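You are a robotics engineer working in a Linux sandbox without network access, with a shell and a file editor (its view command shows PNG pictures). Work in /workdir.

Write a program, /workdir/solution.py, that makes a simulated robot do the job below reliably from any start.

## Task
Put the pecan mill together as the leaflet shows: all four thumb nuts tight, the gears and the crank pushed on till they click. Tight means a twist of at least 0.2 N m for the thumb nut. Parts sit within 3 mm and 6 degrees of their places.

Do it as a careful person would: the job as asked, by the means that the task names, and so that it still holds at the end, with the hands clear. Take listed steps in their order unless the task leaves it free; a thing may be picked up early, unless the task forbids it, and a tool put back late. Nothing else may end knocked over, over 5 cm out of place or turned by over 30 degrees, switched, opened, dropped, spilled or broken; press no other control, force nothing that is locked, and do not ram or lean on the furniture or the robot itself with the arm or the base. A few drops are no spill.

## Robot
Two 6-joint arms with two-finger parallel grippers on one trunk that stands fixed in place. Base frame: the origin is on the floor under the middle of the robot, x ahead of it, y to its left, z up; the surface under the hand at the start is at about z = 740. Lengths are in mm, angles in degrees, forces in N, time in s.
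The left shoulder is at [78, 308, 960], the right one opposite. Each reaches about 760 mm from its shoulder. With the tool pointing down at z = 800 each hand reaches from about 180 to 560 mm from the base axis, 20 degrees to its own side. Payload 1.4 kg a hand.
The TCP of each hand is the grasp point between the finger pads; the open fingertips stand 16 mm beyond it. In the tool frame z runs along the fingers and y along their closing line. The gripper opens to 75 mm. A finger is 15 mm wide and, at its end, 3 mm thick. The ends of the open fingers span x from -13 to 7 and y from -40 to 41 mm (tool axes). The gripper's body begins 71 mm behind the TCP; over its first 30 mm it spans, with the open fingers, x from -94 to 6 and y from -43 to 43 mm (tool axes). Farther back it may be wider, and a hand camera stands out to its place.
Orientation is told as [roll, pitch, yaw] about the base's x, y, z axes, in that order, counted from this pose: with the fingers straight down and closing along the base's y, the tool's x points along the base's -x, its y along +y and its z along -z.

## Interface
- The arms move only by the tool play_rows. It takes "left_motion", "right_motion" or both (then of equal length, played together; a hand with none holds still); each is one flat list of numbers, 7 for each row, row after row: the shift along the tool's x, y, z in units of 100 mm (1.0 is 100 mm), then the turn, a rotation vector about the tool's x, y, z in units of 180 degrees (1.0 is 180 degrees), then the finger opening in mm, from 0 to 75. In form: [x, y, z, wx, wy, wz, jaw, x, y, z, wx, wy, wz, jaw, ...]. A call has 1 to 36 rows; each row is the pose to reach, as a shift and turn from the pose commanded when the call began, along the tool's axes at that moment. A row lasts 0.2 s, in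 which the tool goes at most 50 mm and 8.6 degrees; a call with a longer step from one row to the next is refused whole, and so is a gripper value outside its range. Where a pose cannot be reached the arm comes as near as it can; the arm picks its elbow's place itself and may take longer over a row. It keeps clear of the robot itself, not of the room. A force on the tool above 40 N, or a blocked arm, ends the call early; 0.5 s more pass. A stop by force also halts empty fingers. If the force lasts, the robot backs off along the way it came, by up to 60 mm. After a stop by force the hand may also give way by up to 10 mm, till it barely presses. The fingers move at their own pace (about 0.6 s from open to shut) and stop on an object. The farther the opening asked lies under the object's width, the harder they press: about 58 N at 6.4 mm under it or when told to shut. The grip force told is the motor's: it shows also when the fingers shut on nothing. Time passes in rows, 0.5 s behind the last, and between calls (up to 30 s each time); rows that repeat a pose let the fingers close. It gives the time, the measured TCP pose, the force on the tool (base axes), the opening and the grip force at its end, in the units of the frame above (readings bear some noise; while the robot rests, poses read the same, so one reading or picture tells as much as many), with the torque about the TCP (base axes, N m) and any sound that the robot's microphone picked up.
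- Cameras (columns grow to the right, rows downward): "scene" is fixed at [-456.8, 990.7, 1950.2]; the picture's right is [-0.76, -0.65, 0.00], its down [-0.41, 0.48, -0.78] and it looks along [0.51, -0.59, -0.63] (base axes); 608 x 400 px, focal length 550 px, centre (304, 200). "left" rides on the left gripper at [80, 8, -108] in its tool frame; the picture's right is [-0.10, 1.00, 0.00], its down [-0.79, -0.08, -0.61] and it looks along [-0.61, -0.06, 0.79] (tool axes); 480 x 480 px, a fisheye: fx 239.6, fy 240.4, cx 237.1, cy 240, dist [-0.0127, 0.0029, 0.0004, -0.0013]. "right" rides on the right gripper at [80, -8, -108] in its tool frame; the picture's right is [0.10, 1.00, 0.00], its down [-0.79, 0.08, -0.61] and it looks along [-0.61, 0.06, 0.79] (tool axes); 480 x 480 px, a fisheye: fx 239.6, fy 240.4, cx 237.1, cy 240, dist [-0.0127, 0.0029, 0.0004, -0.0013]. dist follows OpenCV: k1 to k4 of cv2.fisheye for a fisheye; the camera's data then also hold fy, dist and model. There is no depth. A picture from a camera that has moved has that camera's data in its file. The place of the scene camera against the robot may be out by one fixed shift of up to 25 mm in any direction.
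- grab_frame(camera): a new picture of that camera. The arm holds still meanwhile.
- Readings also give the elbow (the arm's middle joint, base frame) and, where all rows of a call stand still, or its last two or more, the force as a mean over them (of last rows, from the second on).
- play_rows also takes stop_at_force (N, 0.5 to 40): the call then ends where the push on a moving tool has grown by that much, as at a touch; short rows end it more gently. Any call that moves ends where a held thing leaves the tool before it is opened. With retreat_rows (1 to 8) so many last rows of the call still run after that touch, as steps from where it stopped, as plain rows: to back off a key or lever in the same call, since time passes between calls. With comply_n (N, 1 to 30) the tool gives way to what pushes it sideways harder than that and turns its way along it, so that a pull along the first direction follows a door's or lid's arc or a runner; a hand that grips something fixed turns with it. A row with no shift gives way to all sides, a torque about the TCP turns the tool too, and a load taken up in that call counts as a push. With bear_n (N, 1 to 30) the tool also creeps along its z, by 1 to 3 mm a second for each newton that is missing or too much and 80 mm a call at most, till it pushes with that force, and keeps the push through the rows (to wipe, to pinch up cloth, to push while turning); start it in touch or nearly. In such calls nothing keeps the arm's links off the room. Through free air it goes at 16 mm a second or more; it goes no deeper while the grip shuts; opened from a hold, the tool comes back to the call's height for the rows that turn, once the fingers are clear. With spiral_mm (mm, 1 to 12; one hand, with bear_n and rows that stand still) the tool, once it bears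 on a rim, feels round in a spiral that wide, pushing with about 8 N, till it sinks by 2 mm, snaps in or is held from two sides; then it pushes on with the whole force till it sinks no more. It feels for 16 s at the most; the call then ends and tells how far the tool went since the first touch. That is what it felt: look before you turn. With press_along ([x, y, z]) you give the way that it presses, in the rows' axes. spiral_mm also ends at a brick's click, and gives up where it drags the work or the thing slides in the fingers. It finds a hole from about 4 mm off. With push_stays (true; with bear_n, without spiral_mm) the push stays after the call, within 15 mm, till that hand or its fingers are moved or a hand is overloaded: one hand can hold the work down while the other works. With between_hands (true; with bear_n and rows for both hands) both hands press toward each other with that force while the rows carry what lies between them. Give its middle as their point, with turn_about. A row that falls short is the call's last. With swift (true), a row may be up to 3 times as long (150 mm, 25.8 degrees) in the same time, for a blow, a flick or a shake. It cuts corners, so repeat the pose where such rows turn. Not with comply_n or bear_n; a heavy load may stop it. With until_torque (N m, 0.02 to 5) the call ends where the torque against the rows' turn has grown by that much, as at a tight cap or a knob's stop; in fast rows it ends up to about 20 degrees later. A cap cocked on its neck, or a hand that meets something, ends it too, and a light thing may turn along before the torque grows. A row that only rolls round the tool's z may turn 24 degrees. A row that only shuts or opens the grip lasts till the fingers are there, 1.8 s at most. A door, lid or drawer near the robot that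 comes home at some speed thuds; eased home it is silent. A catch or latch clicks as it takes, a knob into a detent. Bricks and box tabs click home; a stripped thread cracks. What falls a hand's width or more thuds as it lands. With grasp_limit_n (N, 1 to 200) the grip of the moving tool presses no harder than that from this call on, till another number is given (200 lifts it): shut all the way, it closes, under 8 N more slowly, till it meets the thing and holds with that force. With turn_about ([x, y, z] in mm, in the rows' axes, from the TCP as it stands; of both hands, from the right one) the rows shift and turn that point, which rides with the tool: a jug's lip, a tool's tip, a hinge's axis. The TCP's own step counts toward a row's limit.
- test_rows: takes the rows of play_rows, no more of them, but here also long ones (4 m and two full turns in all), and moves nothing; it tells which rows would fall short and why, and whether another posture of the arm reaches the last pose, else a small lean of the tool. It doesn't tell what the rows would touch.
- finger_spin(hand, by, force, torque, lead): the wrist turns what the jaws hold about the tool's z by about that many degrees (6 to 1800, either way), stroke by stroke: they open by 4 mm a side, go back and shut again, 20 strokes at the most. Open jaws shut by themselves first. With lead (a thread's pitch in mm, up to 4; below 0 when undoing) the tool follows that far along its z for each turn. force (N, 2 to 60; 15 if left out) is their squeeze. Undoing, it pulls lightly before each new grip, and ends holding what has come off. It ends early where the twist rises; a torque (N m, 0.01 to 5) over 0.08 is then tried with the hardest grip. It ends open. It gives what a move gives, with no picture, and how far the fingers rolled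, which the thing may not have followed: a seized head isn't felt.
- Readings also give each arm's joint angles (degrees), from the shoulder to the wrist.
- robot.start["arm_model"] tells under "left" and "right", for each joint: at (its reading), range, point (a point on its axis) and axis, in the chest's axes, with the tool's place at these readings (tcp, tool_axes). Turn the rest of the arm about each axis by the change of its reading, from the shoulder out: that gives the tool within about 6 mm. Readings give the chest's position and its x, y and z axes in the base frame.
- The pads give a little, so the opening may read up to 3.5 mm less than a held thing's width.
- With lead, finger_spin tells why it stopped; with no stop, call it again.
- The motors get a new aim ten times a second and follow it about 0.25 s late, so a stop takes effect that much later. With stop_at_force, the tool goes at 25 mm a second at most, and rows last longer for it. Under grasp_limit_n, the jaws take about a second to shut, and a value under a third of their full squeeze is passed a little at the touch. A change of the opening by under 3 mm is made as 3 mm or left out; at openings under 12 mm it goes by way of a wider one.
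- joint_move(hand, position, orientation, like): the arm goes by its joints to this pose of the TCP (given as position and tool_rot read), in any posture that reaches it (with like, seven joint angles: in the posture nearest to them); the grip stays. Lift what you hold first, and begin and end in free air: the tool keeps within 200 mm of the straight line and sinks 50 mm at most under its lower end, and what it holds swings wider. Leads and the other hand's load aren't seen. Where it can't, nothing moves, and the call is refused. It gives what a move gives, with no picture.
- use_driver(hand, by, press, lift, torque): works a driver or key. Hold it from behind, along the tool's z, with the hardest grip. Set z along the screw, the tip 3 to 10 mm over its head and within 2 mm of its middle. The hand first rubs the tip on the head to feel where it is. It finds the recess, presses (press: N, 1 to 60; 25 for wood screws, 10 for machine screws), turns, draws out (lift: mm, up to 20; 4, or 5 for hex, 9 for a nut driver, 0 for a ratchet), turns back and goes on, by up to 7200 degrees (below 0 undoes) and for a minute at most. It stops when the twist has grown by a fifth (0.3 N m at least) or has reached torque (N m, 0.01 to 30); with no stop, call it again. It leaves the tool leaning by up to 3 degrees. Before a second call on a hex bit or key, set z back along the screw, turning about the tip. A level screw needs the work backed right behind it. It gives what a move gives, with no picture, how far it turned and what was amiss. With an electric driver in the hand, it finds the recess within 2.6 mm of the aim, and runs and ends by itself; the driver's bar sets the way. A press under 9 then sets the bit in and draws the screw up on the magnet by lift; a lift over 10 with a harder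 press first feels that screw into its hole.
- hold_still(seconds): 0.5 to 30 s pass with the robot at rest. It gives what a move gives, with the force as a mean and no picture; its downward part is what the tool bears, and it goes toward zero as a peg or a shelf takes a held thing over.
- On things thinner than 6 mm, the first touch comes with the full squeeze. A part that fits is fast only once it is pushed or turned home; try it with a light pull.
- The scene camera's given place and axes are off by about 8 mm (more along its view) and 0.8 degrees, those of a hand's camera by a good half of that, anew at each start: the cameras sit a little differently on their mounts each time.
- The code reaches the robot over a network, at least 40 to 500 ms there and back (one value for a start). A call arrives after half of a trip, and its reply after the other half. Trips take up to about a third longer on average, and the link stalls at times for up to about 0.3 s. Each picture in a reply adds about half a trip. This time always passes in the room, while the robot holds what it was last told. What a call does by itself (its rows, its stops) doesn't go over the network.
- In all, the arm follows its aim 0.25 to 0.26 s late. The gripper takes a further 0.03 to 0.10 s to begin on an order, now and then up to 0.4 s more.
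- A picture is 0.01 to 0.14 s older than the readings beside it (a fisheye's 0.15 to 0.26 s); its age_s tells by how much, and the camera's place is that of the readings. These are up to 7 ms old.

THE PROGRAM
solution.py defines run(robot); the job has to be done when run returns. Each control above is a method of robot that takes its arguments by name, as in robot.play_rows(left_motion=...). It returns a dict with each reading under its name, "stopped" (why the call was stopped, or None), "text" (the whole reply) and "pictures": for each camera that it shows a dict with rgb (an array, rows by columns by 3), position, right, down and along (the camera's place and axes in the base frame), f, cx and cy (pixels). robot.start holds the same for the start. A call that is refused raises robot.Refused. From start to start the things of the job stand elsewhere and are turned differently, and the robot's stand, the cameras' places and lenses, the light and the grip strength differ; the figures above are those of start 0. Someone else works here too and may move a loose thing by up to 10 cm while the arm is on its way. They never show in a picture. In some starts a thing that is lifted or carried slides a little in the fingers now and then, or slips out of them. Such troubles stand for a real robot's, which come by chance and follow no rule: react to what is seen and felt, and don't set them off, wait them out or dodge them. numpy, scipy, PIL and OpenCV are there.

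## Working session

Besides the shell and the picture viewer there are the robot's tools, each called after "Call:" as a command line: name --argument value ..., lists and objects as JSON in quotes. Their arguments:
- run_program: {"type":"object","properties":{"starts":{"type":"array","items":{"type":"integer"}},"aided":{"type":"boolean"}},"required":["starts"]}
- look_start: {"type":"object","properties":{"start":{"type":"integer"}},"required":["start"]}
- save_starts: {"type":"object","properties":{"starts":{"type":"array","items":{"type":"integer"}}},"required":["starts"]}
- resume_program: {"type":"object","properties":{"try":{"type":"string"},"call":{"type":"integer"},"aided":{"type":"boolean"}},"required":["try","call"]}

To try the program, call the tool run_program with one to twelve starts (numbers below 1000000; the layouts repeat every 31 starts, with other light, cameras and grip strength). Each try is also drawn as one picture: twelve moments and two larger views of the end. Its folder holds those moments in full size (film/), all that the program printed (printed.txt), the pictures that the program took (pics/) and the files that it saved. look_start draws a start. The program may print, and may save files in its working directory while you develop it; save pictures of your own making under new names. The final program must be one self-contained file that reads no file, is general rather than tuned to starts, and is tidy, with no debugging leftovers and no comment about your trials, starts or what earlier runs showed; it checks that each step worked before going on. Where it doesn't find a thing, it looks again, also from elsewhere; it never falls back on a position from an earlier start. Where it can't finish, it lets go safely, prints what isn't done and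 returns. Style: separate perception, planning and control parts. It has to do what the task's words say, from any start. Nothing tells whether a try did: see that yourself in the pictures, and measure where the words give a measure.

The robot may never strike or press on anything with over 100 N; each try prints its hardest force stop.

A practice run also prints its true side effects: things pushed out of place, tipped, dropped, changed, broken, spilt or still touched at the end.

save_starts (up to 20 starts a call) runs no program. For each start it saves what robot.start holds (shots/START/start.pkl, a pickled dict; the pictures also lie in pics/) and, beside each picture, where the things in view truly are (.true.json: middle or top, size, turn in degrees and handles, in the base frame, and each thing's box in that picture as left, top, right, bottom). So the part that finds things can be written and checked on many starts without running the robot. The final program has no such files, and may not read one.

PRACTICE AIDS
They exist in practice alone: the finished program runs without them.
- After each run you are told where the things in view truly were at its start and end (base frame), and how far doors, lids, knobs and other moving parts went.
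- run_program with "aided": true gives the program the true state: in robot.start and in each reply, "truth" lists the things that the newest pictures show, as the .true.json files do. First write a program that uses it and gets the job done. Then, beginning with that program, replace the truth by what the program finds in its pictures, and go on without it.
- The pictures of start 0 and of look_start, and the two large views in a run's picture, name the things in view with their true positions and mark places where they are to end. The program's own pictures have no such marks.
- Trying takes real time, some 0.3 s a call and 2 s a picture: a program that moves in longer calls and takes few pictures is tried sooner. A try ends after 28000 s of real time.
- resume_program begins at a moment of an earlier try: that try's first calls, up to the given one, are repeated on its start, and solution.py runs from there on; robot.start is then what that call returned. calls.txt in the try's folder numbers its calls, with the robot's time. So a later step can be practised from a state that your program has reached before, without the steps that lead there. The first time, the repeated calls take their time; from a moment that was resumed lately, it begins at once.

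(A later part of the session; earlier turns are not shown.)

```bash
cd /workdir && cat src/66_fitting.py
```

```text
# ---------------------------------------------------------------- control: work on the mill

DRAG_FORCE, DRAG_RADIUS = 9.0, 0.075  # the frame's friction on the bench (N), and how far from its middle that acts (m)
DRAG_GIVE = 6.0  # mm by which the arm and the grip give way in a drag


def grasp_mill(shop, hand, tool, jaw):
    """Shuts a hand on the mill at a pose in its axes. Gives the mill's place as that hand sees it."""
    shop.go(hand, shop.bench.mill @ tool @ shift(z=-50), jaw)
    planned = shop.bench.mill
    mill = shop.look_at_mill(hand, hand.look())
    if gap(planned, mill)[0] > 15:
        raise Trouble("the mill stands a little elsewhere")
    hand.glide(mill @ tool, pace=3)
    hand.grip(0)
    if hand.width < EMPTY:
        raise Trouble("the fingers have missed the mill")
    return mill


def drag(shop, way):
    """Slides the frame along a way, or along as much of it as one grip allows. False if no grip allows any."""
    bench = shop.bench
    arm, grip, count = plan_drag(shop.arms, bench, way, bench.clutter)
    if not arm:
        arm, grip, count = plan_drag(shop.arms, bench, way, [])
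    if not arm:
        return False
    log("drag", arm.side, grip.width, count, len(way), "to", way[count - 1][:2, 3].round(), round(yaw_of(way[count - 1])))  #D
    hand = shop.call(arm)
    held = inv(upright(grasp_mill(shop, hand, grip.tool, grip.width + 18))) @ hand.tool
    places = [blend(a, b, share) for a, b in zip(way, way[1:count]) for share in (0.5, 1)]
    far, wide = gap(*places[-2:])
    beyond, extra = blend(*places[-2:], 1 + DRAG_GIVE / (far + 1.3 * wide + 0.5)), np.zeros(3)
    places += [beyond] * 5
    try:
        for here, there in zip([way[0]] + places, places):
            if here is not there:
                step, angle = (there - here)[:3, 3] / 1000, np.radians(wrap(yaw_of(there) - yaw_of(here)))
                rate = np.hypot(np.linalg.norm(step), DRAG_RADIUS * angle) + 1e-6
                force = DRAG_FORCE * step / rate
                torque = DRAG_FORCE * DRAG_RADIUS ** 2 * angle / rate + np.cross(-there[:3, :3] @ held[:3, 3] / 1000, force)[2]
            pull = force + np.r_[extra[:2], 6.0]
            hand.lean(there @ held, pull, (torque + extra[2]) * Z + np.cross(-0.025 * Z, pull))
            rise = (hand.tool - there @ held)[2, 3]
            miss = np.r_[(there @ held - hand.tool)[:2, 3], wrap(yaw_of(there) - yaw_of(hand.tool @ inv(held)))]
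            extra = np.clip(0.95 * extra + miss * (0.15, 0.15, 0.06) * (2 if there is beyond else 1), (-12, -12, -1.2), (12, 12, 1.2))
            log("  drag", miss, round(rise, 1), extra, hand.read("force"), hand.width, true_mill_now(shop))  #D
            if np.linalg.norm(miss[:2]) > 60:
                raise Trouble("the mill does not follow the hand")
            if rise > 10:  # it begins to tip
                hand.lean(shift(z=-rise) @ shift(*-0.1 * rise * force) @ hand.tool, np.zeros(3))
                break
            if there is beyond and np.linalg.norm(miss * (1, 1, 1.3)) < 3.5:
                break
    finally:
        bench.mill = upright(hand.tool @ inv(held))
        hand.release(grip.width + 18)
    bench.mill = upright(shop.look_at_mill(hand, hand.look(), 8, 3))
    return True


def stand_mill(shop):
    """Stands the frame where the hands reach all its seats, and clears the room round it."""
    bench, goal, drags = shop.bench, None, 0
    for _ in range(12):
        if holder(shop):
            set_aside(shop, holder(shop), bench.mill, footprint((LANE, bench.mill)))
        drags *= goal is not None
        shove = plan_shove(shop.arms, bench, goal, drags)
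        if not shove:
            raise Trouble("there is no place for the mill within reach")
        goal = shove.way[-1]
        log("shove", goal[:2, 3].round(), round(yaw_of(goal)), len(shove.way), [p.kind.name for p in shove.in_the_way])  #D
        for part in dict.fromkeys(shove.in_the_way + stranded(shop.arms, bench, goal, bench.loose)):
            if not move_aside(shop, part, goal, shove.kept_free) and part in shove.in_the_way:
                bench.fixed.append(part)
        if any(part in bench.fixed for part in shove.in_the_way):
            goal = None
        elif sum(gap(bench.mill, goal)) < 0.1:
            return
        elif (drags := drags + 1) > 5 or not drag(shop, shove.way):
            bench.shunned.append(goal)
            goal = None
    raise Trouble("the mill does not come to its place")


HOPS = (0, 3, -3, 6, 0, -6)  # mm toward the camera, which tells a held part's distance the least


class Insertion:
    """A held part on its way into a seat."""

    def __init__(self, hand, seat, mill, stop):
        self.hand, self.seat, self.grip = hand, seat, hand.hold.grip.tool
        self.goal, self.out, self.probes = mill @ stop, mill[:3, :3] @ seat.out, 0
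        self.across = unit(np.cross(self.out, (self.goal @ self.grip @ hand.arm.mount - self.goal)[:3, 3] + 0.1 * X))

    @property
    def short(self):
        return self.out @ (self.hand.tool @ inv(self.grip) - self.goal)[:3, 3]

    def move_to(self, short):
        self.hand.glide(shift(*short * self.out) @ self.goal @ self.grip, pace=2.5)

    def probe(self, hop, short):
        """Hops aside and feels round in a spiral, pressing lightly and twisting to and fro. True if the part sinks."""
        step, shares = hop * np.cross(self.across, self.out), np.linspace(0, 1, 27)[1:]
        place = shift(*step + short * self.out) @ self.goal
        if self.probes:
            self.hand.glide(shift(*4 * self.out) @ self.hand.tool, shift(*4 * self.out) @ place @ self.grip, pace=2)
        places = [pose(place[:3, 3] + 4.5 * r * turn(self.out, angle) @ self.across,
                       turn(self.out, self.seat.twist * r * np.sin(np.radians(1.7 * angle))) @ place[:3, :3])
                  for r, angle in zip(np.sqrt(shares) * np.minimum(1, 13 * (1 - shares)), 810 * shares + 110 * self.probes)]
        self.hand.follow(self.hand.arm.joints(np.array(places) @ self.grip), -min(1.7 + 0.4 * self.probes, 3) * self.out)
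        self.probes += 1
        log("  probe", hop, round(self.short, 1), self.goal[:3, :3].T @ (self.hand.tool @ inv(self.grip) - shift(*short * self.out) @ self.goal)[:3, 3])  #D
        if self.short < short - 3:
            self.goal = shift(*step) @ self.goal
        return self.short < short - 3

    def feel_in(self):
        """Lets the part in along its way, feeling round wherever it catches. True if it gets there."""
        for _ in range(30):
            aim = max(self.short - 8, -3)
            self.move_to(aim)
            short = self.short
            log("  in", round(aim, 1), round(short, 1), self.goal[:3, :3].T @ (self.hand.tool @ inv(self.grip) - shift(*short * self.out) @ self.goal)[:3, 3])  #D
            if short > max(aim + 4, 2):
                for hop in HOPS[:max(10 - self.probes, 0)]:
                    if self.probe(hop, short):
                        break
                    if self.seat.kind is not NUT and self.is_in():
                        return True
                else:
                    break
            elif aim == -3:
                break
        return self.is_in()

    def is_in(self):
        """A picture tells the depth too roughly to show that a part has gone onto a stud or a shaft."""
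        return self.short < self.seat.play and (self.seat not in NUT_SEATS + PRESS_SEATS or self.is_captive())

    def is_captive(self):
        """True if the part stays where it is when it is pushed lightly to all sides."""
        here, sides = self.hand.tool, np.array([self.across, np.cross(self.across, self.out)])
        ends = []
        for side in (sides[0], -sides[0], sides[1], -sides[1]):
            self.hand.glide(shift(*8 * side) @ here, pace=3)
            ends.append((self.hand.tool - here)[:3, 3] @ side)
        forth, back = np.reshape(ends, (2, 2)).T
        log("  captive", forth, back, round(self.short, 1))  #D
        self.hand.glide(shift(*(forth - back) / 2 @ sides) @ here, pace=3)
        return max(forth + back) < (7 if self.seat.kind is NUT else 9)

    def draw_out(self):
        """Draws the part back out with a light pull. False if it sticks."""
        while (short := self.short) < self.seat.lead - 4:
            with suppress(Trouble):
                self.move_to(min(short + 10, self.seat.lead + 3))
            log("  out", round(self.short, 1))  #D
            if self.short < short + 2:
                return False
        return True


def take_aim(shop, hand):
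    """Measures the held part and the mill in one picture, and gives the mill's place."""
    view = hand.look()
    if check_hold(hand, view):
        raise Trouble(f"the {hand.hold.kind.name} has slid in the fingers")
    return shop.look_at_mill(hand, view)


def look_from_aside(shop, hand, mill):
    """Lets the other hand measure a held part against the mill. A hand's own camera tells its distance and lean but roughly."""
    hold, helper, bench = hand.hold, shop.other(hand), shop.bench
    place, fingers = hand.tool @ inv(hold.grip.tool), (hand_shape(round(hand.width)), hand.tool)
    spot = apply(place, hold.kind.shape.centre)
    choices = shop.vantages(helper, spot, CLOSE, bench.things())
    rays = spot - (helper.arm.tool(choices) @ helper.arm.mount)[:, :3, 3]
    merits = abs(unit(rays) @ hand.tool[:3, 1]) - np.linalg.norm(rays, axis=1) / 600
    for joints in choices[np.argsort(-merits)[:30:10]]:
        with suppress(NoWay, Stopped):
            shop.go(helper, joints, SLIM)
            view = helper.look()
            there, mill_match = sight_mill(view, bench, shop.calibration, [(hold.kind.shape, place), fingers])
            tool, match = sight_grip(view, hold.kind, hold.grip.tool, there @ inv(mill) @ hand.tool, fingers[0], bench.things())
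            log("  aside", round(merits.max(), 2), round(mill_match, 2), round(match, 2), pose_step(inv(hold.grip.tool) @ tool))  #D
            if mill_match > 0.45 and match > 0.75:
                hold.grip, hold.taken, hold.doubt = hold.grip._replace(tool=tool), tool, 0.3
                break
    shop.park(helper)


def insert(shop, hand, seat, stop):
    """Brings a held part to its stop, and gives that insertion."""
    hold, mill, mouth = hand.hold, shop.bench.mill, seat.lead * seat.out
    log("insert", seat.kind.name, hand.name, "z", (mill @ stop @ hold.grip.tool)[:3, 2])  #D

    def out_by(step):
        return mill @ shift(*step) @ stop @ hold.grip.tool

    shop.go(shop.call(hand.arm), out_by(seat.hover))
    for again in range(3):
        mill = take_aim(shop, hand)
        if again or hold.doubt > 1:
            look_from_aside(shop, hand, mill)
        hand.arrive(out_by(0.7 * mouth + 0.3 * seat.hover), 0.7 * mill[:3, :3] @ (mouth - seat.hover))
        mill = take_aim(shop, hand)
        hand.glide(out_by(0.2 * mouth + 0.8 * seat.hover), out_by(mouth), pace=3)
        log("  mouth", apply(inv(mill) @ hand.tool @ inv(hold.grip.tool), seat.kind.shape.centre), true_seat(shop, seat, shift(*mouth) @ stop))  #D
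        insertion = Insertion(hand, seat, mill, stop)
        with suppress(Trouble):
            if insertion.feel_in():
                return insertion
        if hand.width < EMPTY:
            raise PartAstray(Part(seat.kind, mill @ stop))
        if not insertion.draw_out() and insertion.short < seat.play + 3:
            return insertion
        hand.glide(out_by(seat.hover), pace=3)
    hold.lost = True
    raise Awkward(f"the {seat.kind.name} does not go in")


def look_at_seat(shop, view, seat, wanted):
    """The mill's place in a picture, and the step from a wanted place to a part that has been put in, if that shows."""
    bench = shop.bench
    mill = shop.look_at_mill(shop.hand(view.arm), view)
    seen, match = sight_part(view, seat.kind, mill @ bench.seated[seat], bench.things(seat), spread(2, 3, 3, 2, 2, 2))
    log("  confirm", seat.kind.name, round(match, 2), pose_step(inv(mill @ wanted) @ seen), true_seat(shop, seat, wanted))  #D
    return mill, pose_step(inv(mill @ wanted) @ seen) if match > (0.72 if seat.kind is NUT else 0.6) else None


def shows_seated(shop, seat, hand=None):
    """Whether a part that has been let go shows in its seat: from where a hand is, or else from elsewhere."""
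    bench, left = shop.bench, shop.bench.seated[seat]
    limits = (4, 4, 4, 5, 5) if seat.kind is NUT else (5, 5, 9, 90, 90)

    def sits(view):
        for stop in [seat.place, left] if seat.kind is CRANK else [left]:  # a crank swings down
            bench.seated[seat] = stop
            with suppress(MillAstray):
                offset = look_at_seat(shop, view, seat, stop)[1]
                if offset is not None and (seat is BOX_START or np.all(abs(offset[:5]) < limits)):
                    return True
        return False

    return bool(hand and sits(hand.look())) or any(map(sits, shop.gaze_near((bench.mill @ left)[:3, 3], 5)))


def confirm(shop, seat, hand=None):
    """Makes sure that a part which has been felt to go into its seat has stayed there."""
    if not shows_seated(shop, seat, hand):
        stop = shop.bench.seated.pop(seat)
        shop.search([(shop.bench.mill @ stop)[:3, 3]])
        if seat.kind not in shop.lacking():
            raise Trouble(f"the {seat.kind.name} has not stayed in its place")
        print(f"The {seat.kind.name} has been felt to go in; no picture shows it there, and none elsewhere.")
        log("UNSEEN", seat.kind.name)  #D
        shop.bench.seated[seat] = stop


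def put_in(shop, seat):
    """Fetches a part, brings it into its seat and lets it go there."""
    if seat in shop.bench.seated:
        return confirm(shop, seat)
    hand, stop = fetch(shop, seat)
    shop.link.heard = ""
    insertion = insert(shop, hand, seat, stop)
    if seat in PRESS_SEATS:
        press_home(shop, insertion)
        stop = shift(*-3 * seat.out) @ stop
    shop.bench.seated[seat], shop.bench.turned[seat] = stop, 0.0
    let_go(hand)
    hand.withdraw()
    confirm(shop, seat, hand)


def box_shows_home(shop, views):
    offsets = [look_at_seat(shop, view, BOX_START, BOX_SEAT.place)[1] for view in views]
    return abs(np.median([offset[1] for offset in offsets if offset is not None] or [np.inf])) < 2


def slide_box_home(shop):
    """Pushes the catch box all the way in with both fingertips, steering it to the middle."""
    bench = shop.bench
    if BOX_START not in bench.seated:
        put_in(shop, BOX_START)
    costs = onward_costs(shop.arms, BOX_PUSH, bench, BOX_START)
    if costs.min() == np.inf:
        raise OutOfReach("no hand reaches the catch box's front")
    side, k = np.unravel_index(costs.argmin(), costs.shape)
    hand, push = shop.call(shop.arms[side]), BOX_PUSH.kind.grips[k]
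    log("push", hand.name, (bench.mill @ push.tool)[:3, 2], round(costs.min(), 1))  #D
    shop.go(hand, bench.mill @ shift(*BOX_PUSH.hover) @ BOX_SEAT.place @ push.tool, push.width + SEAT_SLACK)
    mill, offset = look_at_seat(shop, hand.look(), BOX_START, BOX_SEAT.place)
    if offset is None:
        offset = pose_step(inv(BOX_SEAT.place) @ bench.seated[BOX_START])
    way = [mill @ shift(share * offset[0], y) @ BOX_SEAT.place @ push.tool for share, y in ((1, offset[1]), (0, -6), (0, 2))]
    hand.glide(*way, pace=3)
    hand.lean(way[-1], 4.5 * mill[:3, 1])
    left = -(inv(mill) @ hand.tool @ inv(push.tool) - BOX_SEAT.place)[1, 3]
    if push.width < 0 and left < -12:  # the shut fingers have slid off the knob, onto the box's front
        left += KNOB_OUT
    if left > -7:
        bench.seated[BOX_START] = shift(y=-max(left, 0)) @ BOX_SEAT.place
    hand.withdraw(35)
    log("  pushed", round(left, 1))  #D
    if not (-7 < left < 2.5 or box_shows_home(shop, [hand.look()])
            or box_shows_home(shop, shop.gaze_near((mill @ BOX_SEAT.place)[:3, 3] - 45 * mill[:3, 1], 4, CLOSE))):
        bench.spurned.append((hand.arm, push))
        raise Awkward("the catch box does not slide home")
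    bench.seated[BOX_SEAT] = bench.seated.pop(BOX_START)


def press_against(shop, insertion, brace):
    """Pushes a part on, harder and harder, while the other hand holds the mill at a pose in its axes, if one is given."""
    hand, helper, out = insertion.hand, shop.other(insertion.hand), insertion.out
    try:
        if brace is not None:
            grasp_mill(shop, helper, brace, BRACE_JAW)
        steady = helper.tool
        for again in range(2):
            if again:
                insertion.probe(0, insertion.short)
            home = shift(*-3 * out) @ hand.tool
            for force in range(8, 18 if brace is None else 36, 4):
                if brace is not None and force % 8 == 0:
                    helper.lean(steady, bracing(-(force + 2) * out))
                hand.lean(home, -force * out)
                log("  press", force, brace is not None, (hand.tool - home)[:3, 3], hand.read("force"), (helper.tool - steady)[:3, 3], shop.link.heard)  #D
                if shop.link.clicked:
                    return
            hand.relax()
            helper.relax()
    finally:
        hand.relax()
        if helper.jaw in (0, BRACE_JAW) and brace is not None:
            helper.release(BRACE_JAW)


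def press_home(shop, insertion):
    """Pushes a held gear or crank on till it clicks, while the other hand steadies the mill by its hopper."""
    hand, helper, failure = insertion.hand, shop.other(insertion.hand), OutOfReach
    hand.relax()
    choices = plan_braces(helper.arm, shop.bench.mill, hand.arm, hand.tool)
    log("  braces", len(choices), "short", round(insertion.short, 1), shop.link.heard)  #D
    for brace in choices[:5:2] + [None]:
        if not shop.link.clicked and failure is OutOfReach:
            with suppress(Trouble):
                press_against(shop, insertion, brace)
                failure = OutOfReach if brace is None else Awkward
    if not shop.link.clicked:
        with suppress(Trouble):
            shop.park(helper)
        if insertion.draw_out():
            hand.hold.lost = True
            raise failure(f"the {hand.hold.kind.name} does not click")
        print(f"The {hand.hold.kind.name} holds against a pull, but no click has been heard.")


NUT_PITCH, NUT_RISE, TIGHT = 1.1, 7.0, 0.3  # mm a turn; mm from the thread's start to the plate; N m
LIGHT_JAW = 23.5  # holds a nut lightly enough to slip on it when it is snug


class Strokes:
    """Clockwise strokes on a nut, through some of a sweep's poses."""

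    def __init__(self, hand, seat, mill, sweep, turned):
        self.hand, self.axis, self.tools, self.at, self.turned = hand, mill @ seat.place, mill @ sweep.tools, sweep.entry, turned
        self.deeper = 0.0  # mm by which the fingers reach beyond their poses

    @property
    def height(self):
        """How far the nut has yet to come down, by the count of its turns."""
        return max(0.0, NUT_RISE - NUT_PITCH * self.turned)

    def make(self, first, last, jaw, anew=True):
        """Goes back with open fingers, if anew, and then forth. Gives the twist at the end, or None if the fingers have slipped off."""
        tools = shift(z=self.height) @ self.tools @ shift(z=self.deeper)
        way, low = [self.hand.arm.joints(shift(z=-dip) @ tools) for dip in (0, 3 * (jaw == LIGHT_JAW))]
        back = [self.at, *np.linspace(self.at, first, abs(self.at - first) + 1, dtype=int)] * anew
        shut, forth = [first] * anew * (1 if jaw else 3), [*range(first + 1, last + 1), last]
        try:
            self.hand.follow([*way[back + shut], *low[forth]], jaw=[SWEEP_JAW] * len(back) + [jaw] * len(shut + forth))
        except Stopped:
            self.at = int(abs(way - self.hand.joints).max(axis=1).argmin())
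            return None
        self.at, self.turned = last, self.turned + (jaw < SWEEP_JAW) * (last - first) * SWEEP_STEP / 360
        return self.hand.twist(self.axis)

    def run_down(self):
        """Turns the nut with a light grip till it is snug. Fingers that catch only its rim reach deeper."""
        idle = self.make(0, len(self.tools) - 1, SWEEP_JAW) or 0.0
        while self.turned < 8:
            twist = self.make(0, len(self.tools) - 1, LIGHT_JAW)
            log("  stroke", round(self.turned, 1), twist and round(twist - idle, 2), "w", self.hand.width)  #D
            slipped = twist is None or self.hand.width < LIGHT_JAW + 0.5
            if slipped and self.turned < 5.9 and self.deeper < 6:
                self.deeper += 2
            elif slipped or twist - idle > 0.12 and self.turned > 5:
                return

    def tighten(self):
        """Turns the nut with the hardest grip, bit by bit, till it resists enough. True if it does."""
        firsts = range(0, len(self.tools) - 2, 2)
        idle = [self.make(first, first + 2, SWEEP_JAW, not first) or 0.0 for first in firsts]
        for _ in range(4):
            rises = []
            for first, free in zip(firsts, idle):
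                twist = self.make(first, first + 2, 0, not first)
                log("  hard", first, round(self.turned, 1), twist and round(twist - free, 2), "w", self.hand.width, true_nut(DEV.shop, DEV.seat))  #D
                if twist is None or self.hand.width < 19:
                    return False
                rises.append(twist - free)
                if rises[-1] > 1.4 * TIGHT or min([0, *rises][-2:]) > TIGHT:
                    return True
        return False


def screw_down(shop, seat):
    """Runs a nut down its stud and tightens it."""
    bench = shop.bench
    if seat not in bench.seated:
        put_in(shop, seat)
    sweep = plan_sweep(shop.arms, seat, bench.mill, bench.obstacles(seat))
    if not sweep.arm:
        raise OutOfReach("no hand can turn the thumb nut")
    hand, entry = shop.call(sweep.arm), sweep.tools[sweep.entry]
    log("screw", hand.name, len(sweep.tools), "tilt", round(np.degrees(np.arccos(-entry[2, 2]))))  #D
    DEV.shop, DEV.seat = shop, seat  #D
    shop.go(hand, bench.mill @ shift(z=SWEEP_HOVER) @ entry, SWEEP_JAW)
    mill = shop.look_at_mill(hand, hand.look())
    hand.arrive(mill @ shift(z=NUT_RISE + 13) @ entry, -8 * Z)
    mill = shop.look_at_mill(hand, hand.look())
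    hand.glide(mill @ shift(z=NUT_RISE) @ entry, pace=2.5)
    strokes = Strokes(hand, seat, mill, sweep, bench.turned.get(seat, 0.0))
    try:
        strokes.run_down()
        tight = strokes.turned > 5 and strokes.tighten()
    finally:
        bench.turned[seat] = min(strokes.turned, 5.5)
        hand.relax()
        hand.grip(SWEEP_JAW)
        hand.glide(*(mill @ sweep.tools[np.linspace(strokes.at, sweep.entry, 6).round().astype(int)]),
                   mill @ shift(z=SWEEP_HOVER) @ entry, pace=8)
    bench.seated[seat] = shift(z=strokes.height) @ seat.place
    if not tight and not shows_seated(shop, seat, hand):
        raise PartAstray(Part(NUT, bench.mill @ bench.seated.pop(seat)))
    if not tight:
        raise Awkward("the thumb nut does not come tight")
```

```bash
cd /workdir && tail -45 runs/045_start167/log.txt | cut -c1-220; echo ======; tail -60 runs/045_start174/log.txt | cut -c1-220
```

```text
 2802   press 12 True [-0.4 -0.6 -0.0] [-7.2 11.9 1.9] [-3.6 -0.6 -4.4] heard: snap
 2816   mill left 0.64 [-1.5 -3.2 1.5 -0.0 -0.2 0.1]
 2816   confirm crank 1.07 [-0.8 -1.4 1.2 -0.9 -1.2 1.3] [TRUE [[19.1 -98.7 86.0] -1 90 [786.0 865.0]]]
 2816 STEP 22 putting the finger guard in calls 1064 cpu 84
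 2816 take finger guard [525.0 -255.0 740.0] -1 cost 2.1 jaw 27.6 z [0.3 -0.5 -0.8]
 2828   see finger guard 1.56 [0.8 0.3 -0.6 -0.3 0.4 -0.3]
 2831   see finger guard 1.54 [-0.4 0.8 -1.1 -0.1 0.4 -0.0]
 2834   shut [-0.5 1.2 -1.3 -0.0 -0.1 0.2] w 13.0
 2837   held 0.79  [-0.7 -0.3 -0.2 -0.7 -0.1 0.0] w 13.0
 2837 insert finger guard right z [0.4 0.5 -0.8]
 2843   held 0.89  [-0.2 -0.2 -1.1 -0.5 -0.0 -0.0] w 13.0
 2843   mill right 0.8 [3.7 -2.2 -0.4 -0.2 -0.3 0.1]
 2848   held 0.91  [-0.1 -0.2 -1.3 -0.4 0.0 0.0] w 13.0
 2848   mill right 0.83 [3.5 -2.0 0.0 -0.2 -0.3 0.1]
 2850   mouth [-1.6 0.4 241.8] [TRUE [[-0.7 0.4 242.0] -90 0 [959.0 1005.0]]]
 2852   in 54.5 53.1 [-0.1 0.6 0.0]
 2854   in 45.1 45.3 [0.2 0.3 0.0]
 2855   in 37.3 36.8 [-0.3 -0.7 0.0]
 2857   in 28.8 26.3 [0.4 0.1 0.0]
 2859   in 18.3 18.7 [1.3 0.2 0.0]
 2861   in 10.7 9.2 [-0.7 -0.2 0.0]
 2862   in 1.2 1.2 [-0.6 0.3 -0.0]
 2864   in -3 -0.6 [0.4 0.5 -0.0]
 2870   mill right 0.76 [3.9 -2.3 0.5 -0.2 -0.1 -0.1]
 2870   confirm finger guard 1.25 [-0.2 0.4 -1.6 -0.1 0.6 -0.0] [TRUE [[0.2 0.1 177.0] -89 0 [895.0 940.0]]]
 2870 STEP 23 putting the hopper lid in calls 1093 cpu 85
 2870 take hopper lid [391.0 -310.0 740.0] -1 cost 1.2 jaw 38 z [0.5 -0.6 -0.6]
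 2877   see hopper lid 1.15 [5.9 -3.0 0.6 -0.1 -0.0 -0.7]
 2879   see hopper lid 0.87 [0.2 1.0 0.3 -0.5 0.1 0.5]
 2883   shut [0.1 -0.8 -0.4 0.1 0.1 -0.2] w 22.9
 2885   held 0.64 SLID [5.2 -0.3 -22.8 -0.3 -16.8 -0.2] w 22.9
 2885 insert hopper lid right z [0.9 0.3 -0.4]
 2892   held 0.65  [1.1 -0.1 2.9 -0.1 1.2 -0.1] w 22.9
 2892   mill right 0.83 [4.2 -2.1 1.3 -0.2 -0.3 -0.6]
 2899   aside 0.55 0.77 0.7 [-2.1 0.6 19.4 -3.1 14.9 2.2]
 2913   held 0.66  [1.6 -0.1 2.1 -0.2 1.3 -0.2] w 22.9
 2913   mill right 0.85 [4.0 -1.8 1.3 -0.2 -0.3 -0.7]
 2916   mouth [0.3 0.8 244.7] [TRUE [[19.2 0.6 252.0] 91 15 [964.0 1021.0]]]
 2918   in 12.4 13.2 [-1.5 -0.8 0.0]
 2920   in 5.2 5.8 [-0.3 -0.8 0.0]
 2921   in -2.2 3.3 [0.3 1.6 0.0]
 2927   probe 0 1.2 [-3.0 -1.9 -2.0]
 2933   mill right 0.86 [3.1 -1.7 2.8 -0.3 0.0 -0.5]
 2933   confirm hopper lid 0.91 [-0.1 1.4 -0.8 -0.2 -1.1 -1.5] [TRUE [[15.7 -0.4 226.0] 90 7 [943.0 988.0]]]
 2940 END cpu 87 MB 539
======
 2549   press 20 True [1.7 4.1 1.7] [-5.8 -18.5 -3.0] [-2.8 -1.0 -3.4] heard: snap
 2562   mill right 0.72 [-0.7 1.5 3.0 0.4 -0.1 0.2]
 2562   confirm crank 1.0 [1.5 -0.6 -0.2 1.2 -0.6 1.6] [TRUE [[22.6 -97.5 86.0] 0 90 [786.0 866.0]]]
 2562 STEP 22 putting the finger guard in calls 1028 cpu 82
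 2562 take finger guard [473.0 -403.0 740.0] -1 cost 0.3 jaw 27.6 z [0.3 -0.1 -0.9]
 2572   see finger guard 1.57 [-3.0 0.1 0.3 -0.4 0.2 -0.2]
 2574   see finger guard 1.52 [0.8 -0.0 -0.2 0.1 0.1 0.0]
 2577   shut [1.2 -0.7 -0.1 0.3 -0.0 -0.1] w 12.6
 2579   held 0.67  [-2.0 0.0 1.7 0.1 0.6 -0.3] w 12.6
 2579 lay finger guard [424.0 -204.0 740.0]
 2583   held 0.89  [-1.4 -0.2 1.6 -0.1 -0.2 -0.1] w 12.6
 2588   down [-1.5 0.6 1.2 0.0 0.3 0.0]
 2593 take finger guard [424.0 -204.0 740.0] 1 cost 1.9 jaw 27.6 z [0.2 -0.6 -0.8]
 2608   see finger guard 1.56 [1.2 -1.4 0.8 -0.3 0.3 -0.1]
 2610   see finger guard 1.48 [-2.5 -0.7 0.5 -0.1 0.1 -0.3]
 2618   shut [-1.0 0.1 1.9 0.5 -0.2 -0.1] w 12.6
 2620   held 0.8  [-1.3 -0.0 0.8 0.4 0.1 0.2] w 12.6
 2620 insert finger guard left z [0.6 -0.2 -0.8]
 2626   held 0.82  [-0.8 -0.0 0.5 0.3 -0.2 -0.2] w 12.6
 2626   mill left 0.81 [-3.2 3.2 -0.2 0.1 -0.2 0.6]
 2632   held 0.84  [-1.1 -0.1 1.0 0.2 0.0 -0.0] w 12.6
 2632   mill left 0.8 [-3.7 2.5 -0.3 0.2 0.0 0.4]
 2635   mouth [0.1 -0.9 238.3] [TRUE [[-0.9 0.9 240.0] -90 0 [958.0 1003.0]]]
 2636   in 51.0 50.3 [-0.6 0.5 0.0]
 2638   in 42.3 41.9 [0.8 -1.1 0.0]
 2640   in 33.9 33.3 [1.0 0.9 0.0]
 2641   in 25.3 23.9 [0.1 0.2 0.0]
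 2643   in 15.9 15.3 [0.1 1.6 0.0]
 2644   in 7.3 6.0 [0.0 -0.2 0.0]
 2646   in -2.0 -3.0 [0.6 -1.0 -0.0]
 2647   in -3 -3.5 [1.0 -0.2 -0.0]
 2653   mill left 0.69 [-1.7 1.2 0.2 0.1 -0.5 0.1]
 2653   confirm finger guard 1.25 [-0.3 0.3 -1.9 0.1 -0.3 -0.0] [TRUE [[0.1 1.1 177.0] -90 0 [895.0 940.0]]]
 2653 STEP 23 putting the hopper lid in calls 1077 cpu 84
 2653 take hopper lid [617.0 -313.0 740.0] -1 cost 0.4 jaw 38 z [0.8 0.1 -0.6]
 2662   see hopper lid 1.07 [-0.4 2.2 -1.7 0.1 0.2 0.4]
 2664   see hopper lid 0.98 [-0.4 -0.4 -1.0 0.0 -0.0 0.1]
 2667   shut [0.3 1.1 -0.8 -0.3 0.3 0.0] w 22.6
 2670   held 0.64  [-0.8 0.7 2.1 0.7 0.4 0.7] w 22.6
 2670 lay hopper lid [496.0 -156.0 740.0]
 2673   held 0.63  [-1.2 0.5 2.5 0.2 0.6 0.6] w 22.6
 2677   down [-0.5 0.4 1.2 0.1 -0.1 0.0]
 2683 take hopper lid [496.0 -156.0 740.0] 1 cost 1.1 jaw 38 z [0.5 -0.6 -0.6]
 2698   see hopper lid 1.05 [1.1 4.5 -0.1 -0.1 -0.0 -0.4]
 2701   see hopper lid 0.76 [0.1 0.3 -0.4 -0.0 0.0 0.1]
 2704   shut [-2.1 -0.5 1.2 -0.1 0.1 0.0] w 22.4
 2706   held 0.51 SLID [6.8 -0.1 -26.3 -0.7 -15.9 -0.2] w 22.4
 2706 insert hopper lid left z [0.9 -0.2 -0.4]
 2713   held 0.47  [1.5 0.2 -1.7 2.4 0.3 -1.0] w 22.4
 2713   mill left 0.74 [-3.1 3.8 -1.0 0.2 -0.0 0.8]
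 2720   aside 0.48 0.69 0.85 [-1.1 -1.6 20.0 4.0 13.8 0.8]
 2737   held 0.54  [1.5 1.1 1.2 -7.1 2.5 -2.2] w 22.4
 2737   mill left 0.68 [-2.9 1.7 -0.7 0.2 -0.0 0.5]
 2740   mouth [-0.5 0.7 242.3] [TRUE [[-8.9 0.5 242.0] -88 1 [963.0 1001.0]]]
 2742   in 10.1 9.8 [-0.1 -0.2 0.0]
 2743   in 1.8 3.7 [2.0 0.8 0.0]
 2744   in -3 1.9 [5.9 1.1 0.0]
 2750   mill left 0.81 [-0.8 1.9 0.1 0.2 -0.7 0.3]
 2750   confirm hopper lid 1.12 [0.3 -0.4 2.1 -0.7 5.6 -0.7] [TRUE [[-2.8 0.6 225.0] -89 5 [943.0 987.0]]]
 2754 END cpu 87 MB 267
```

View /workdir/runs/045_start167/film.png

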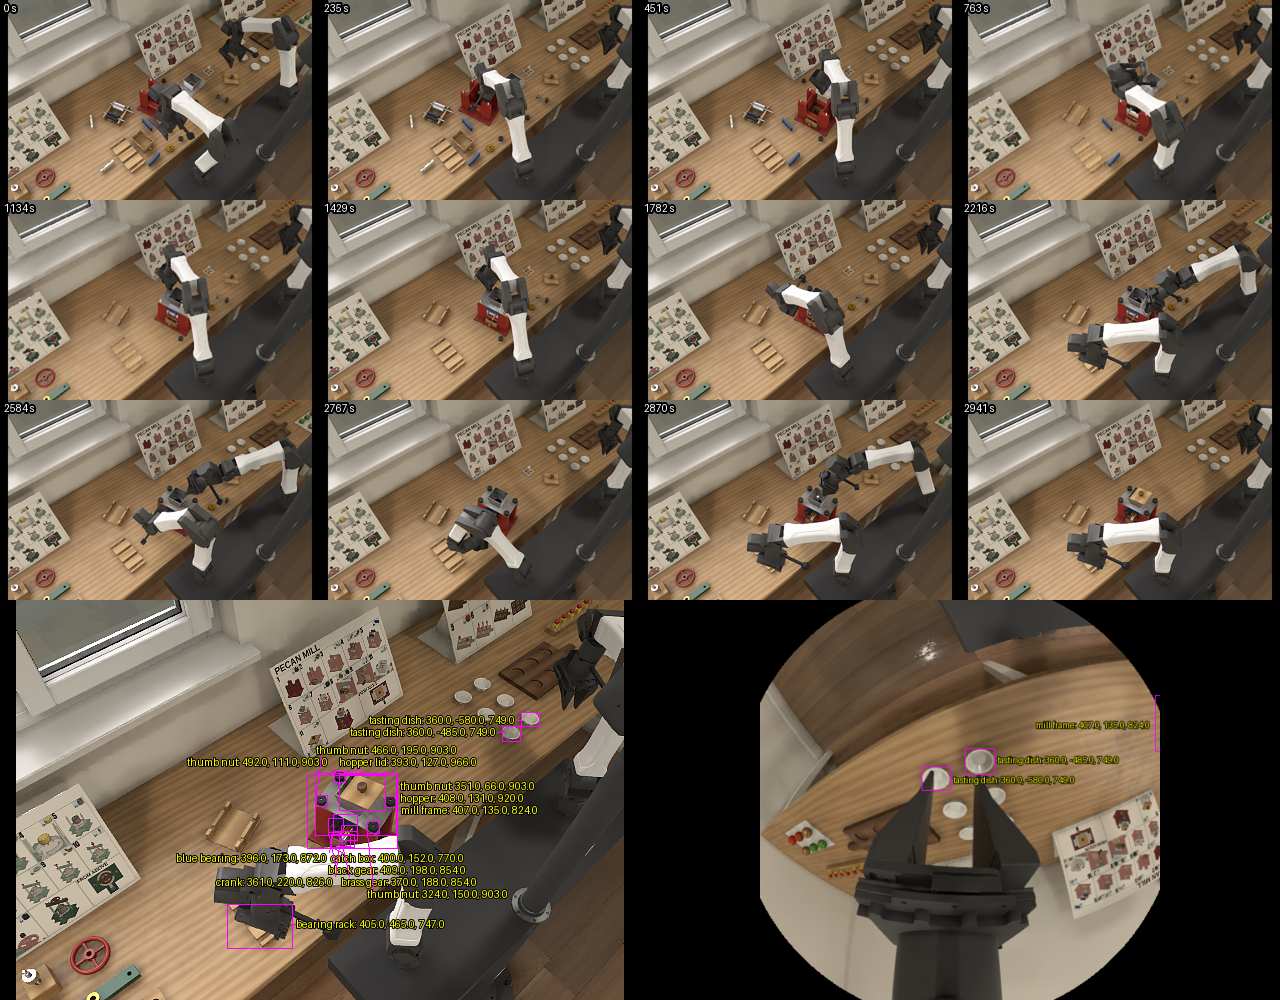

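```bash
cd /workdir && cat src/44_sights.py; ls runs/045_start167 | tail -12; ls runs/045_start174 | tail -14; cat dev/pick.py dev/pics.py
```

```text
# ---------------------------------------------------------------- perception: taking stock, and close looks

def take_stock(views, wanted, bench, calibration, around=None, reach=220, mark=1.0):
    """Looks for so many parts of each kind, all over the bench or round a spot, on which a poorer match than the mark will do.

    Returns the finds, and the spots at which something nearly matched.
    """
    def passes(find):
        if Part(find.kind, find.place, bench.tried[find.kind]).strikes > 4:
            return find.score > 1
        return find.score > (0.85 if around is not None and np.linalg.norm(find.place[:2, 3] - around[:2]) < 12 else mark)

    things = [thing for thing in bench.things() if thing[0] is not CRADLE or not set(ROLLERS) & set(wanted)] + [(CHEST, np.eye(4))]
    window = () if around is None else (around[:2] - reach, around[:2] + reach)
    votes, found, doubtful = PaintVotes(views, [things[0], things[-1]], *window), [], []
    for kind, count in wanted.items():
        finds = find_parts(kind, count, kind in bench.handled, votes, views, things, calibration)
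        sure = [find for find in finds if passes(find)]
        found, things = found + sure, things + [(kind.shape, find.place) for find in sure]
        doubtful += [find.place[:3, 3] for find in finds if not passes(find)]
    return found, doubtful


def settle(finds, calibration):
    """Calibrates the arms on found parts as well, and gives the places that follow."""
    marks = [Landmark(find.place, find.kind.lift) for find in finds]
    for mark, find in zip(marks, finds):
        for view, fit in find.sightings:
            if fit.score > 0.45:
                calibration.add(view, mark, fit)
    calibration.solve(3)
    return [mark.place for mark in marks]


def least_seen(views, bench, count, around=None):
    """The free spots within reach, or round a spot, that the pictures show the worst."""
    grid, things = bench_grid(CELL, TABLE + 10)[:, :, 0], bench.things() + [(CHEST, np.eye(4))]
    seen = 0.0
    for view in views:
        points = apply(inv(view.camera), grid)
        seen = seen + view.sample(view.project(points), np.uint8(sight_lines(view, things))) / np.linalg.norm(points, axis=-1) ** 4
    near = np.min([np.linalg.norm(CELLS - arm_base(side)[:2], axis=-1) for side in SIGNS], axis=0) < 750
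    near &= around is None or np.linalg.norm(CELLS - around[:2], axis=-1) < 170
    taken = np.any([footprint(thing) for thing in things[:-1]], axis=0)
    free = near & (distance_transform_edt(~bench.top) < 120 / CELL) & (distance_transform_edt(~taken) > 12 / CELL)
    seen = np.where(free & (bench.clutter[0][0].depth(grid.reshape(-1, 3) + 40 * Z).reshape(free.shape) > 0), seen, np.inf)
    for _ in range(count):
        spot = grid[np.unravel_index(seen.argmin(), seen.shape)]
        seen = np.where(np.linalg.norm(grid - spot, axis=-1) < 130, np.inf, seen)
        yield spot


def sight_part(view, kind, place, things, doubt):
    """Where a part is, near a place, by one picture from close by; and how well it matches: above 1 is a match."""
    screens = screens_for(view, near_things(things, place[:3, 3]))
    fit = search_shape(view, kind.shape, inv(view.camera) @ place, doubt, screens, 24)
    score = (fit.score + 0.3 * paint_match(view, kind.shape, fit.place, screens)) / kind.pass_mark
    note(view, f"{kind.name} {score:.2f} {fit.count}", (kind.shape, fit.place, screens))  #D
    return merge(place, doubt, [(view.camera @ fit.place, fit_noise(fit))]), score


def sight_held(view, kind, tool, doubt, usual):
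    """The hand's pose in the axes of the part that it holds, its match, and whether the part has slid in the fingers.

    The doubt says how far the given pose may be out along the camera's line of sight, and in its lean.
    """
    def doubts(across, along, lean):
        carry = adjoint(tool @ spin(Y, -36))
        return carry @ spread(across, 0.5, along, 1.5, lean, 1.5) @ carry.T

    guess, screens = inv(tool @ view.arm.mount), [view.hand]
    reaches, doubt = ((4, 3, 2), 0.25) if kind.small else ((10, 6, 3, 2), min(doubt, 1))
    best = kept = fit_shape(view, kind.shape, guess, doubts(2, 1.4 * doubt, 3 * doubt), screens, reaches)
    for angle in (0, 12, -12, 24, -24, 36, -36)[:1 if kind.small else 7] if kept.score < 0.85 * usual else ():
        turned = inv(view.arm.mount) @ spin(Y, angle) @ inv(tool)
        slid = search_shape(view, kind.shape, turned, doubts(6, 0.5, 1) if kind.small else doubts(6, 6, 6), screens, 20)
        step = pose_step(view.arm.mount @ kept.place @ inv(view.arm.mount @ slid.place))
        if abs(step[1]) < 3 and np.linalg.norm(step[[0, 2, 4]]) > 3:
            best = max(best, slid._replace(score=slid.score - 0.08 - abs(angle) / 600), key=lambda fit: fit.score)
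    return inv(view.arm.mount @ best.place), best.score, best is not kept


def sight_grip(view, kind, grip, tool, fingers, things):
    """The pose of another hand, which stands at a tool pose, in the axes of the part that it holds; and its match."""
    doubt = adjoint(grip) @ (spread(4, 2, 4, 1, 1, 1) if kind.small else spread(5, 1, 5, 1.5, 5, 1.5)) @ adjoint(grip).T
    seen, match = max((sight_part(view, kind, tool @ spin(Y, angle) @ inv(grip), things + [(fingers, tool)], doubt)
                       for angle in (0, 7, -7, 14, -14)[:1 if kind.small else 5]), key=lambda sight: sight[1])
    return inv(seen) @ tool, match


FRAME_WITH_HOPPER = Shape(frame_pieces() + [piece.moved(shift(z=TOP)) for piece in hopper_pieces()], 4.0)


def sight_mill(view, bench, calibration, held=(), sideways=3.0, yaw=1.0):
    """Where the mill stands by one picture from close by, and how well it matches."""
    shape = FRAME_WITH_HOPPER if HOPPER_SEAT in bench.seated else FRAME
    screens = screens_for(view, near_things(bench.things(HOPPER_SEAT)[1:], bench.mill[:3, 3]) + list(held))
    guess, doubt = inv(view.camera) @ bench.mill, calibration.doubt(view, bench.mill) + bench_doubt(bench.mill, sideways, 0.5, yaw)
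    fit = fit_shape(view, shape, guess, doubt, screens, (8, 5, 3, 2, 2))
    for angle in (0, -4 * yaw, 4 * yaw):
        if fit.score < 0.55:
            start = likely_shifts(view, shape, guess @ spin(Z, angle), screens, 36, 1)[0][0]
            fit = max(fit, fit_shape(view, shape, guess, 4 * doubt, screens, (10, 6, 3, 2, 2), start), key=lambda f: f.score)
    note(view, f"mill {fit.score:.2f} {fit.count}", (shape, fit.place, screens), *[(s, inv(view.camera) @ p, [view.hand]) for s, p in held])  #D
    return view.camera @ fit.place, fit.score
state12.z
state13.z
state14.z
state15.z
state16.z
state17.z
state18.z
state19.z
state20.z
state21.z
state22.z
state23.z
state10.z
state11.z
state12.z
state13.z
state14.z
state15.z
state16.z
state17.z
state18.z
state19.z
state20.z
state21.z
state22.z
state23.z
import sys,glob,re,cv2,numpy as np
# pick.py out cols crop(x0,y0,x1,y1|-) scale run:time[:k] ...
out,cols,crop,sc=sys.argv[1],int(sys.argv[2]),sys.argv[3],float(sys.argv[4]); ims=[]
for a in sys.argv[5:]:
    r,t,*k=a.split(':'); fs=sorted(glob.glob(f'/workdir/runs/{r}/n*.jpg')); d=[abs(int(re.search(r'n(\d+)_',f.split('/')[-1]).group(1))-int(t)) for f in fs]
    c=[f for f,x in zip(fs,d) if x==min(d)]; im=cv2.imread(c[int(k[0]) if k else -1]); head=im[:34,:480].copy()
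    if crop!='-': x0,y0,x1,y1=map(int,crop.split(',')); im=im[y0:y1,x0:x1].copy(); w=min(480,im.shape[1]); im[:34,:w]=head[:,:w]
    ims.append(cv2.resize(im,None,fx=sc,fy=sc,interpolation=cv2.INTER_AREA))
while len(ims)%cols: ims.append(ims[0]*0)
cv2.imwrite(out,np.vstack([np.hstack(ims[i:i+cols]) for i in range(0,len(ims),cols)]),[1,85])
exec(open('/workdir/dev/st.py').read())
import json,re
from PIL import Image
def pics_of(run):
    t=[float(l.split()[1]) for l in open(f'runs/{run}/calls.txt') if l[0].isdigit() and 'grab_frame' in l]
    fs=sorted(glob.glob(f'runs/{run}/pics/*.png'),key=lambda f:int(os.path.basename(f).split('_')[0]))
    fs=[f for f in fs if not os.path.basename(f).startswith('000')]
    assert len(fs)==len(t),(len(fs),len(t))
    return [(a,f) for a,f in zip(t,fs) if 'scene' not in f]
def view_of(shop,f,width):
    p=json.load(open(f[:-4]+'.json')); p['rgb']=np.array(Image.open(f).convert('RGB'))
    return View(p,shop.hands['right' in f].arm,width)
def views_until(shop,run,t,n,width=4): return [view_of(shop,f,width) for a,f in pics_of(run) if a<t+1.2][-n:]
def view_at(shop,run,t,width): return views_until(shop,run,t,1,width)[0]
def state_at(run,t):
    k=[int(l.split()[2]) for l in open(f'runs/{run}/log.txt') if ' STEP ' in l and float(l.split()[0])<=t][-1]
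    return state(run,max(k,1))
```

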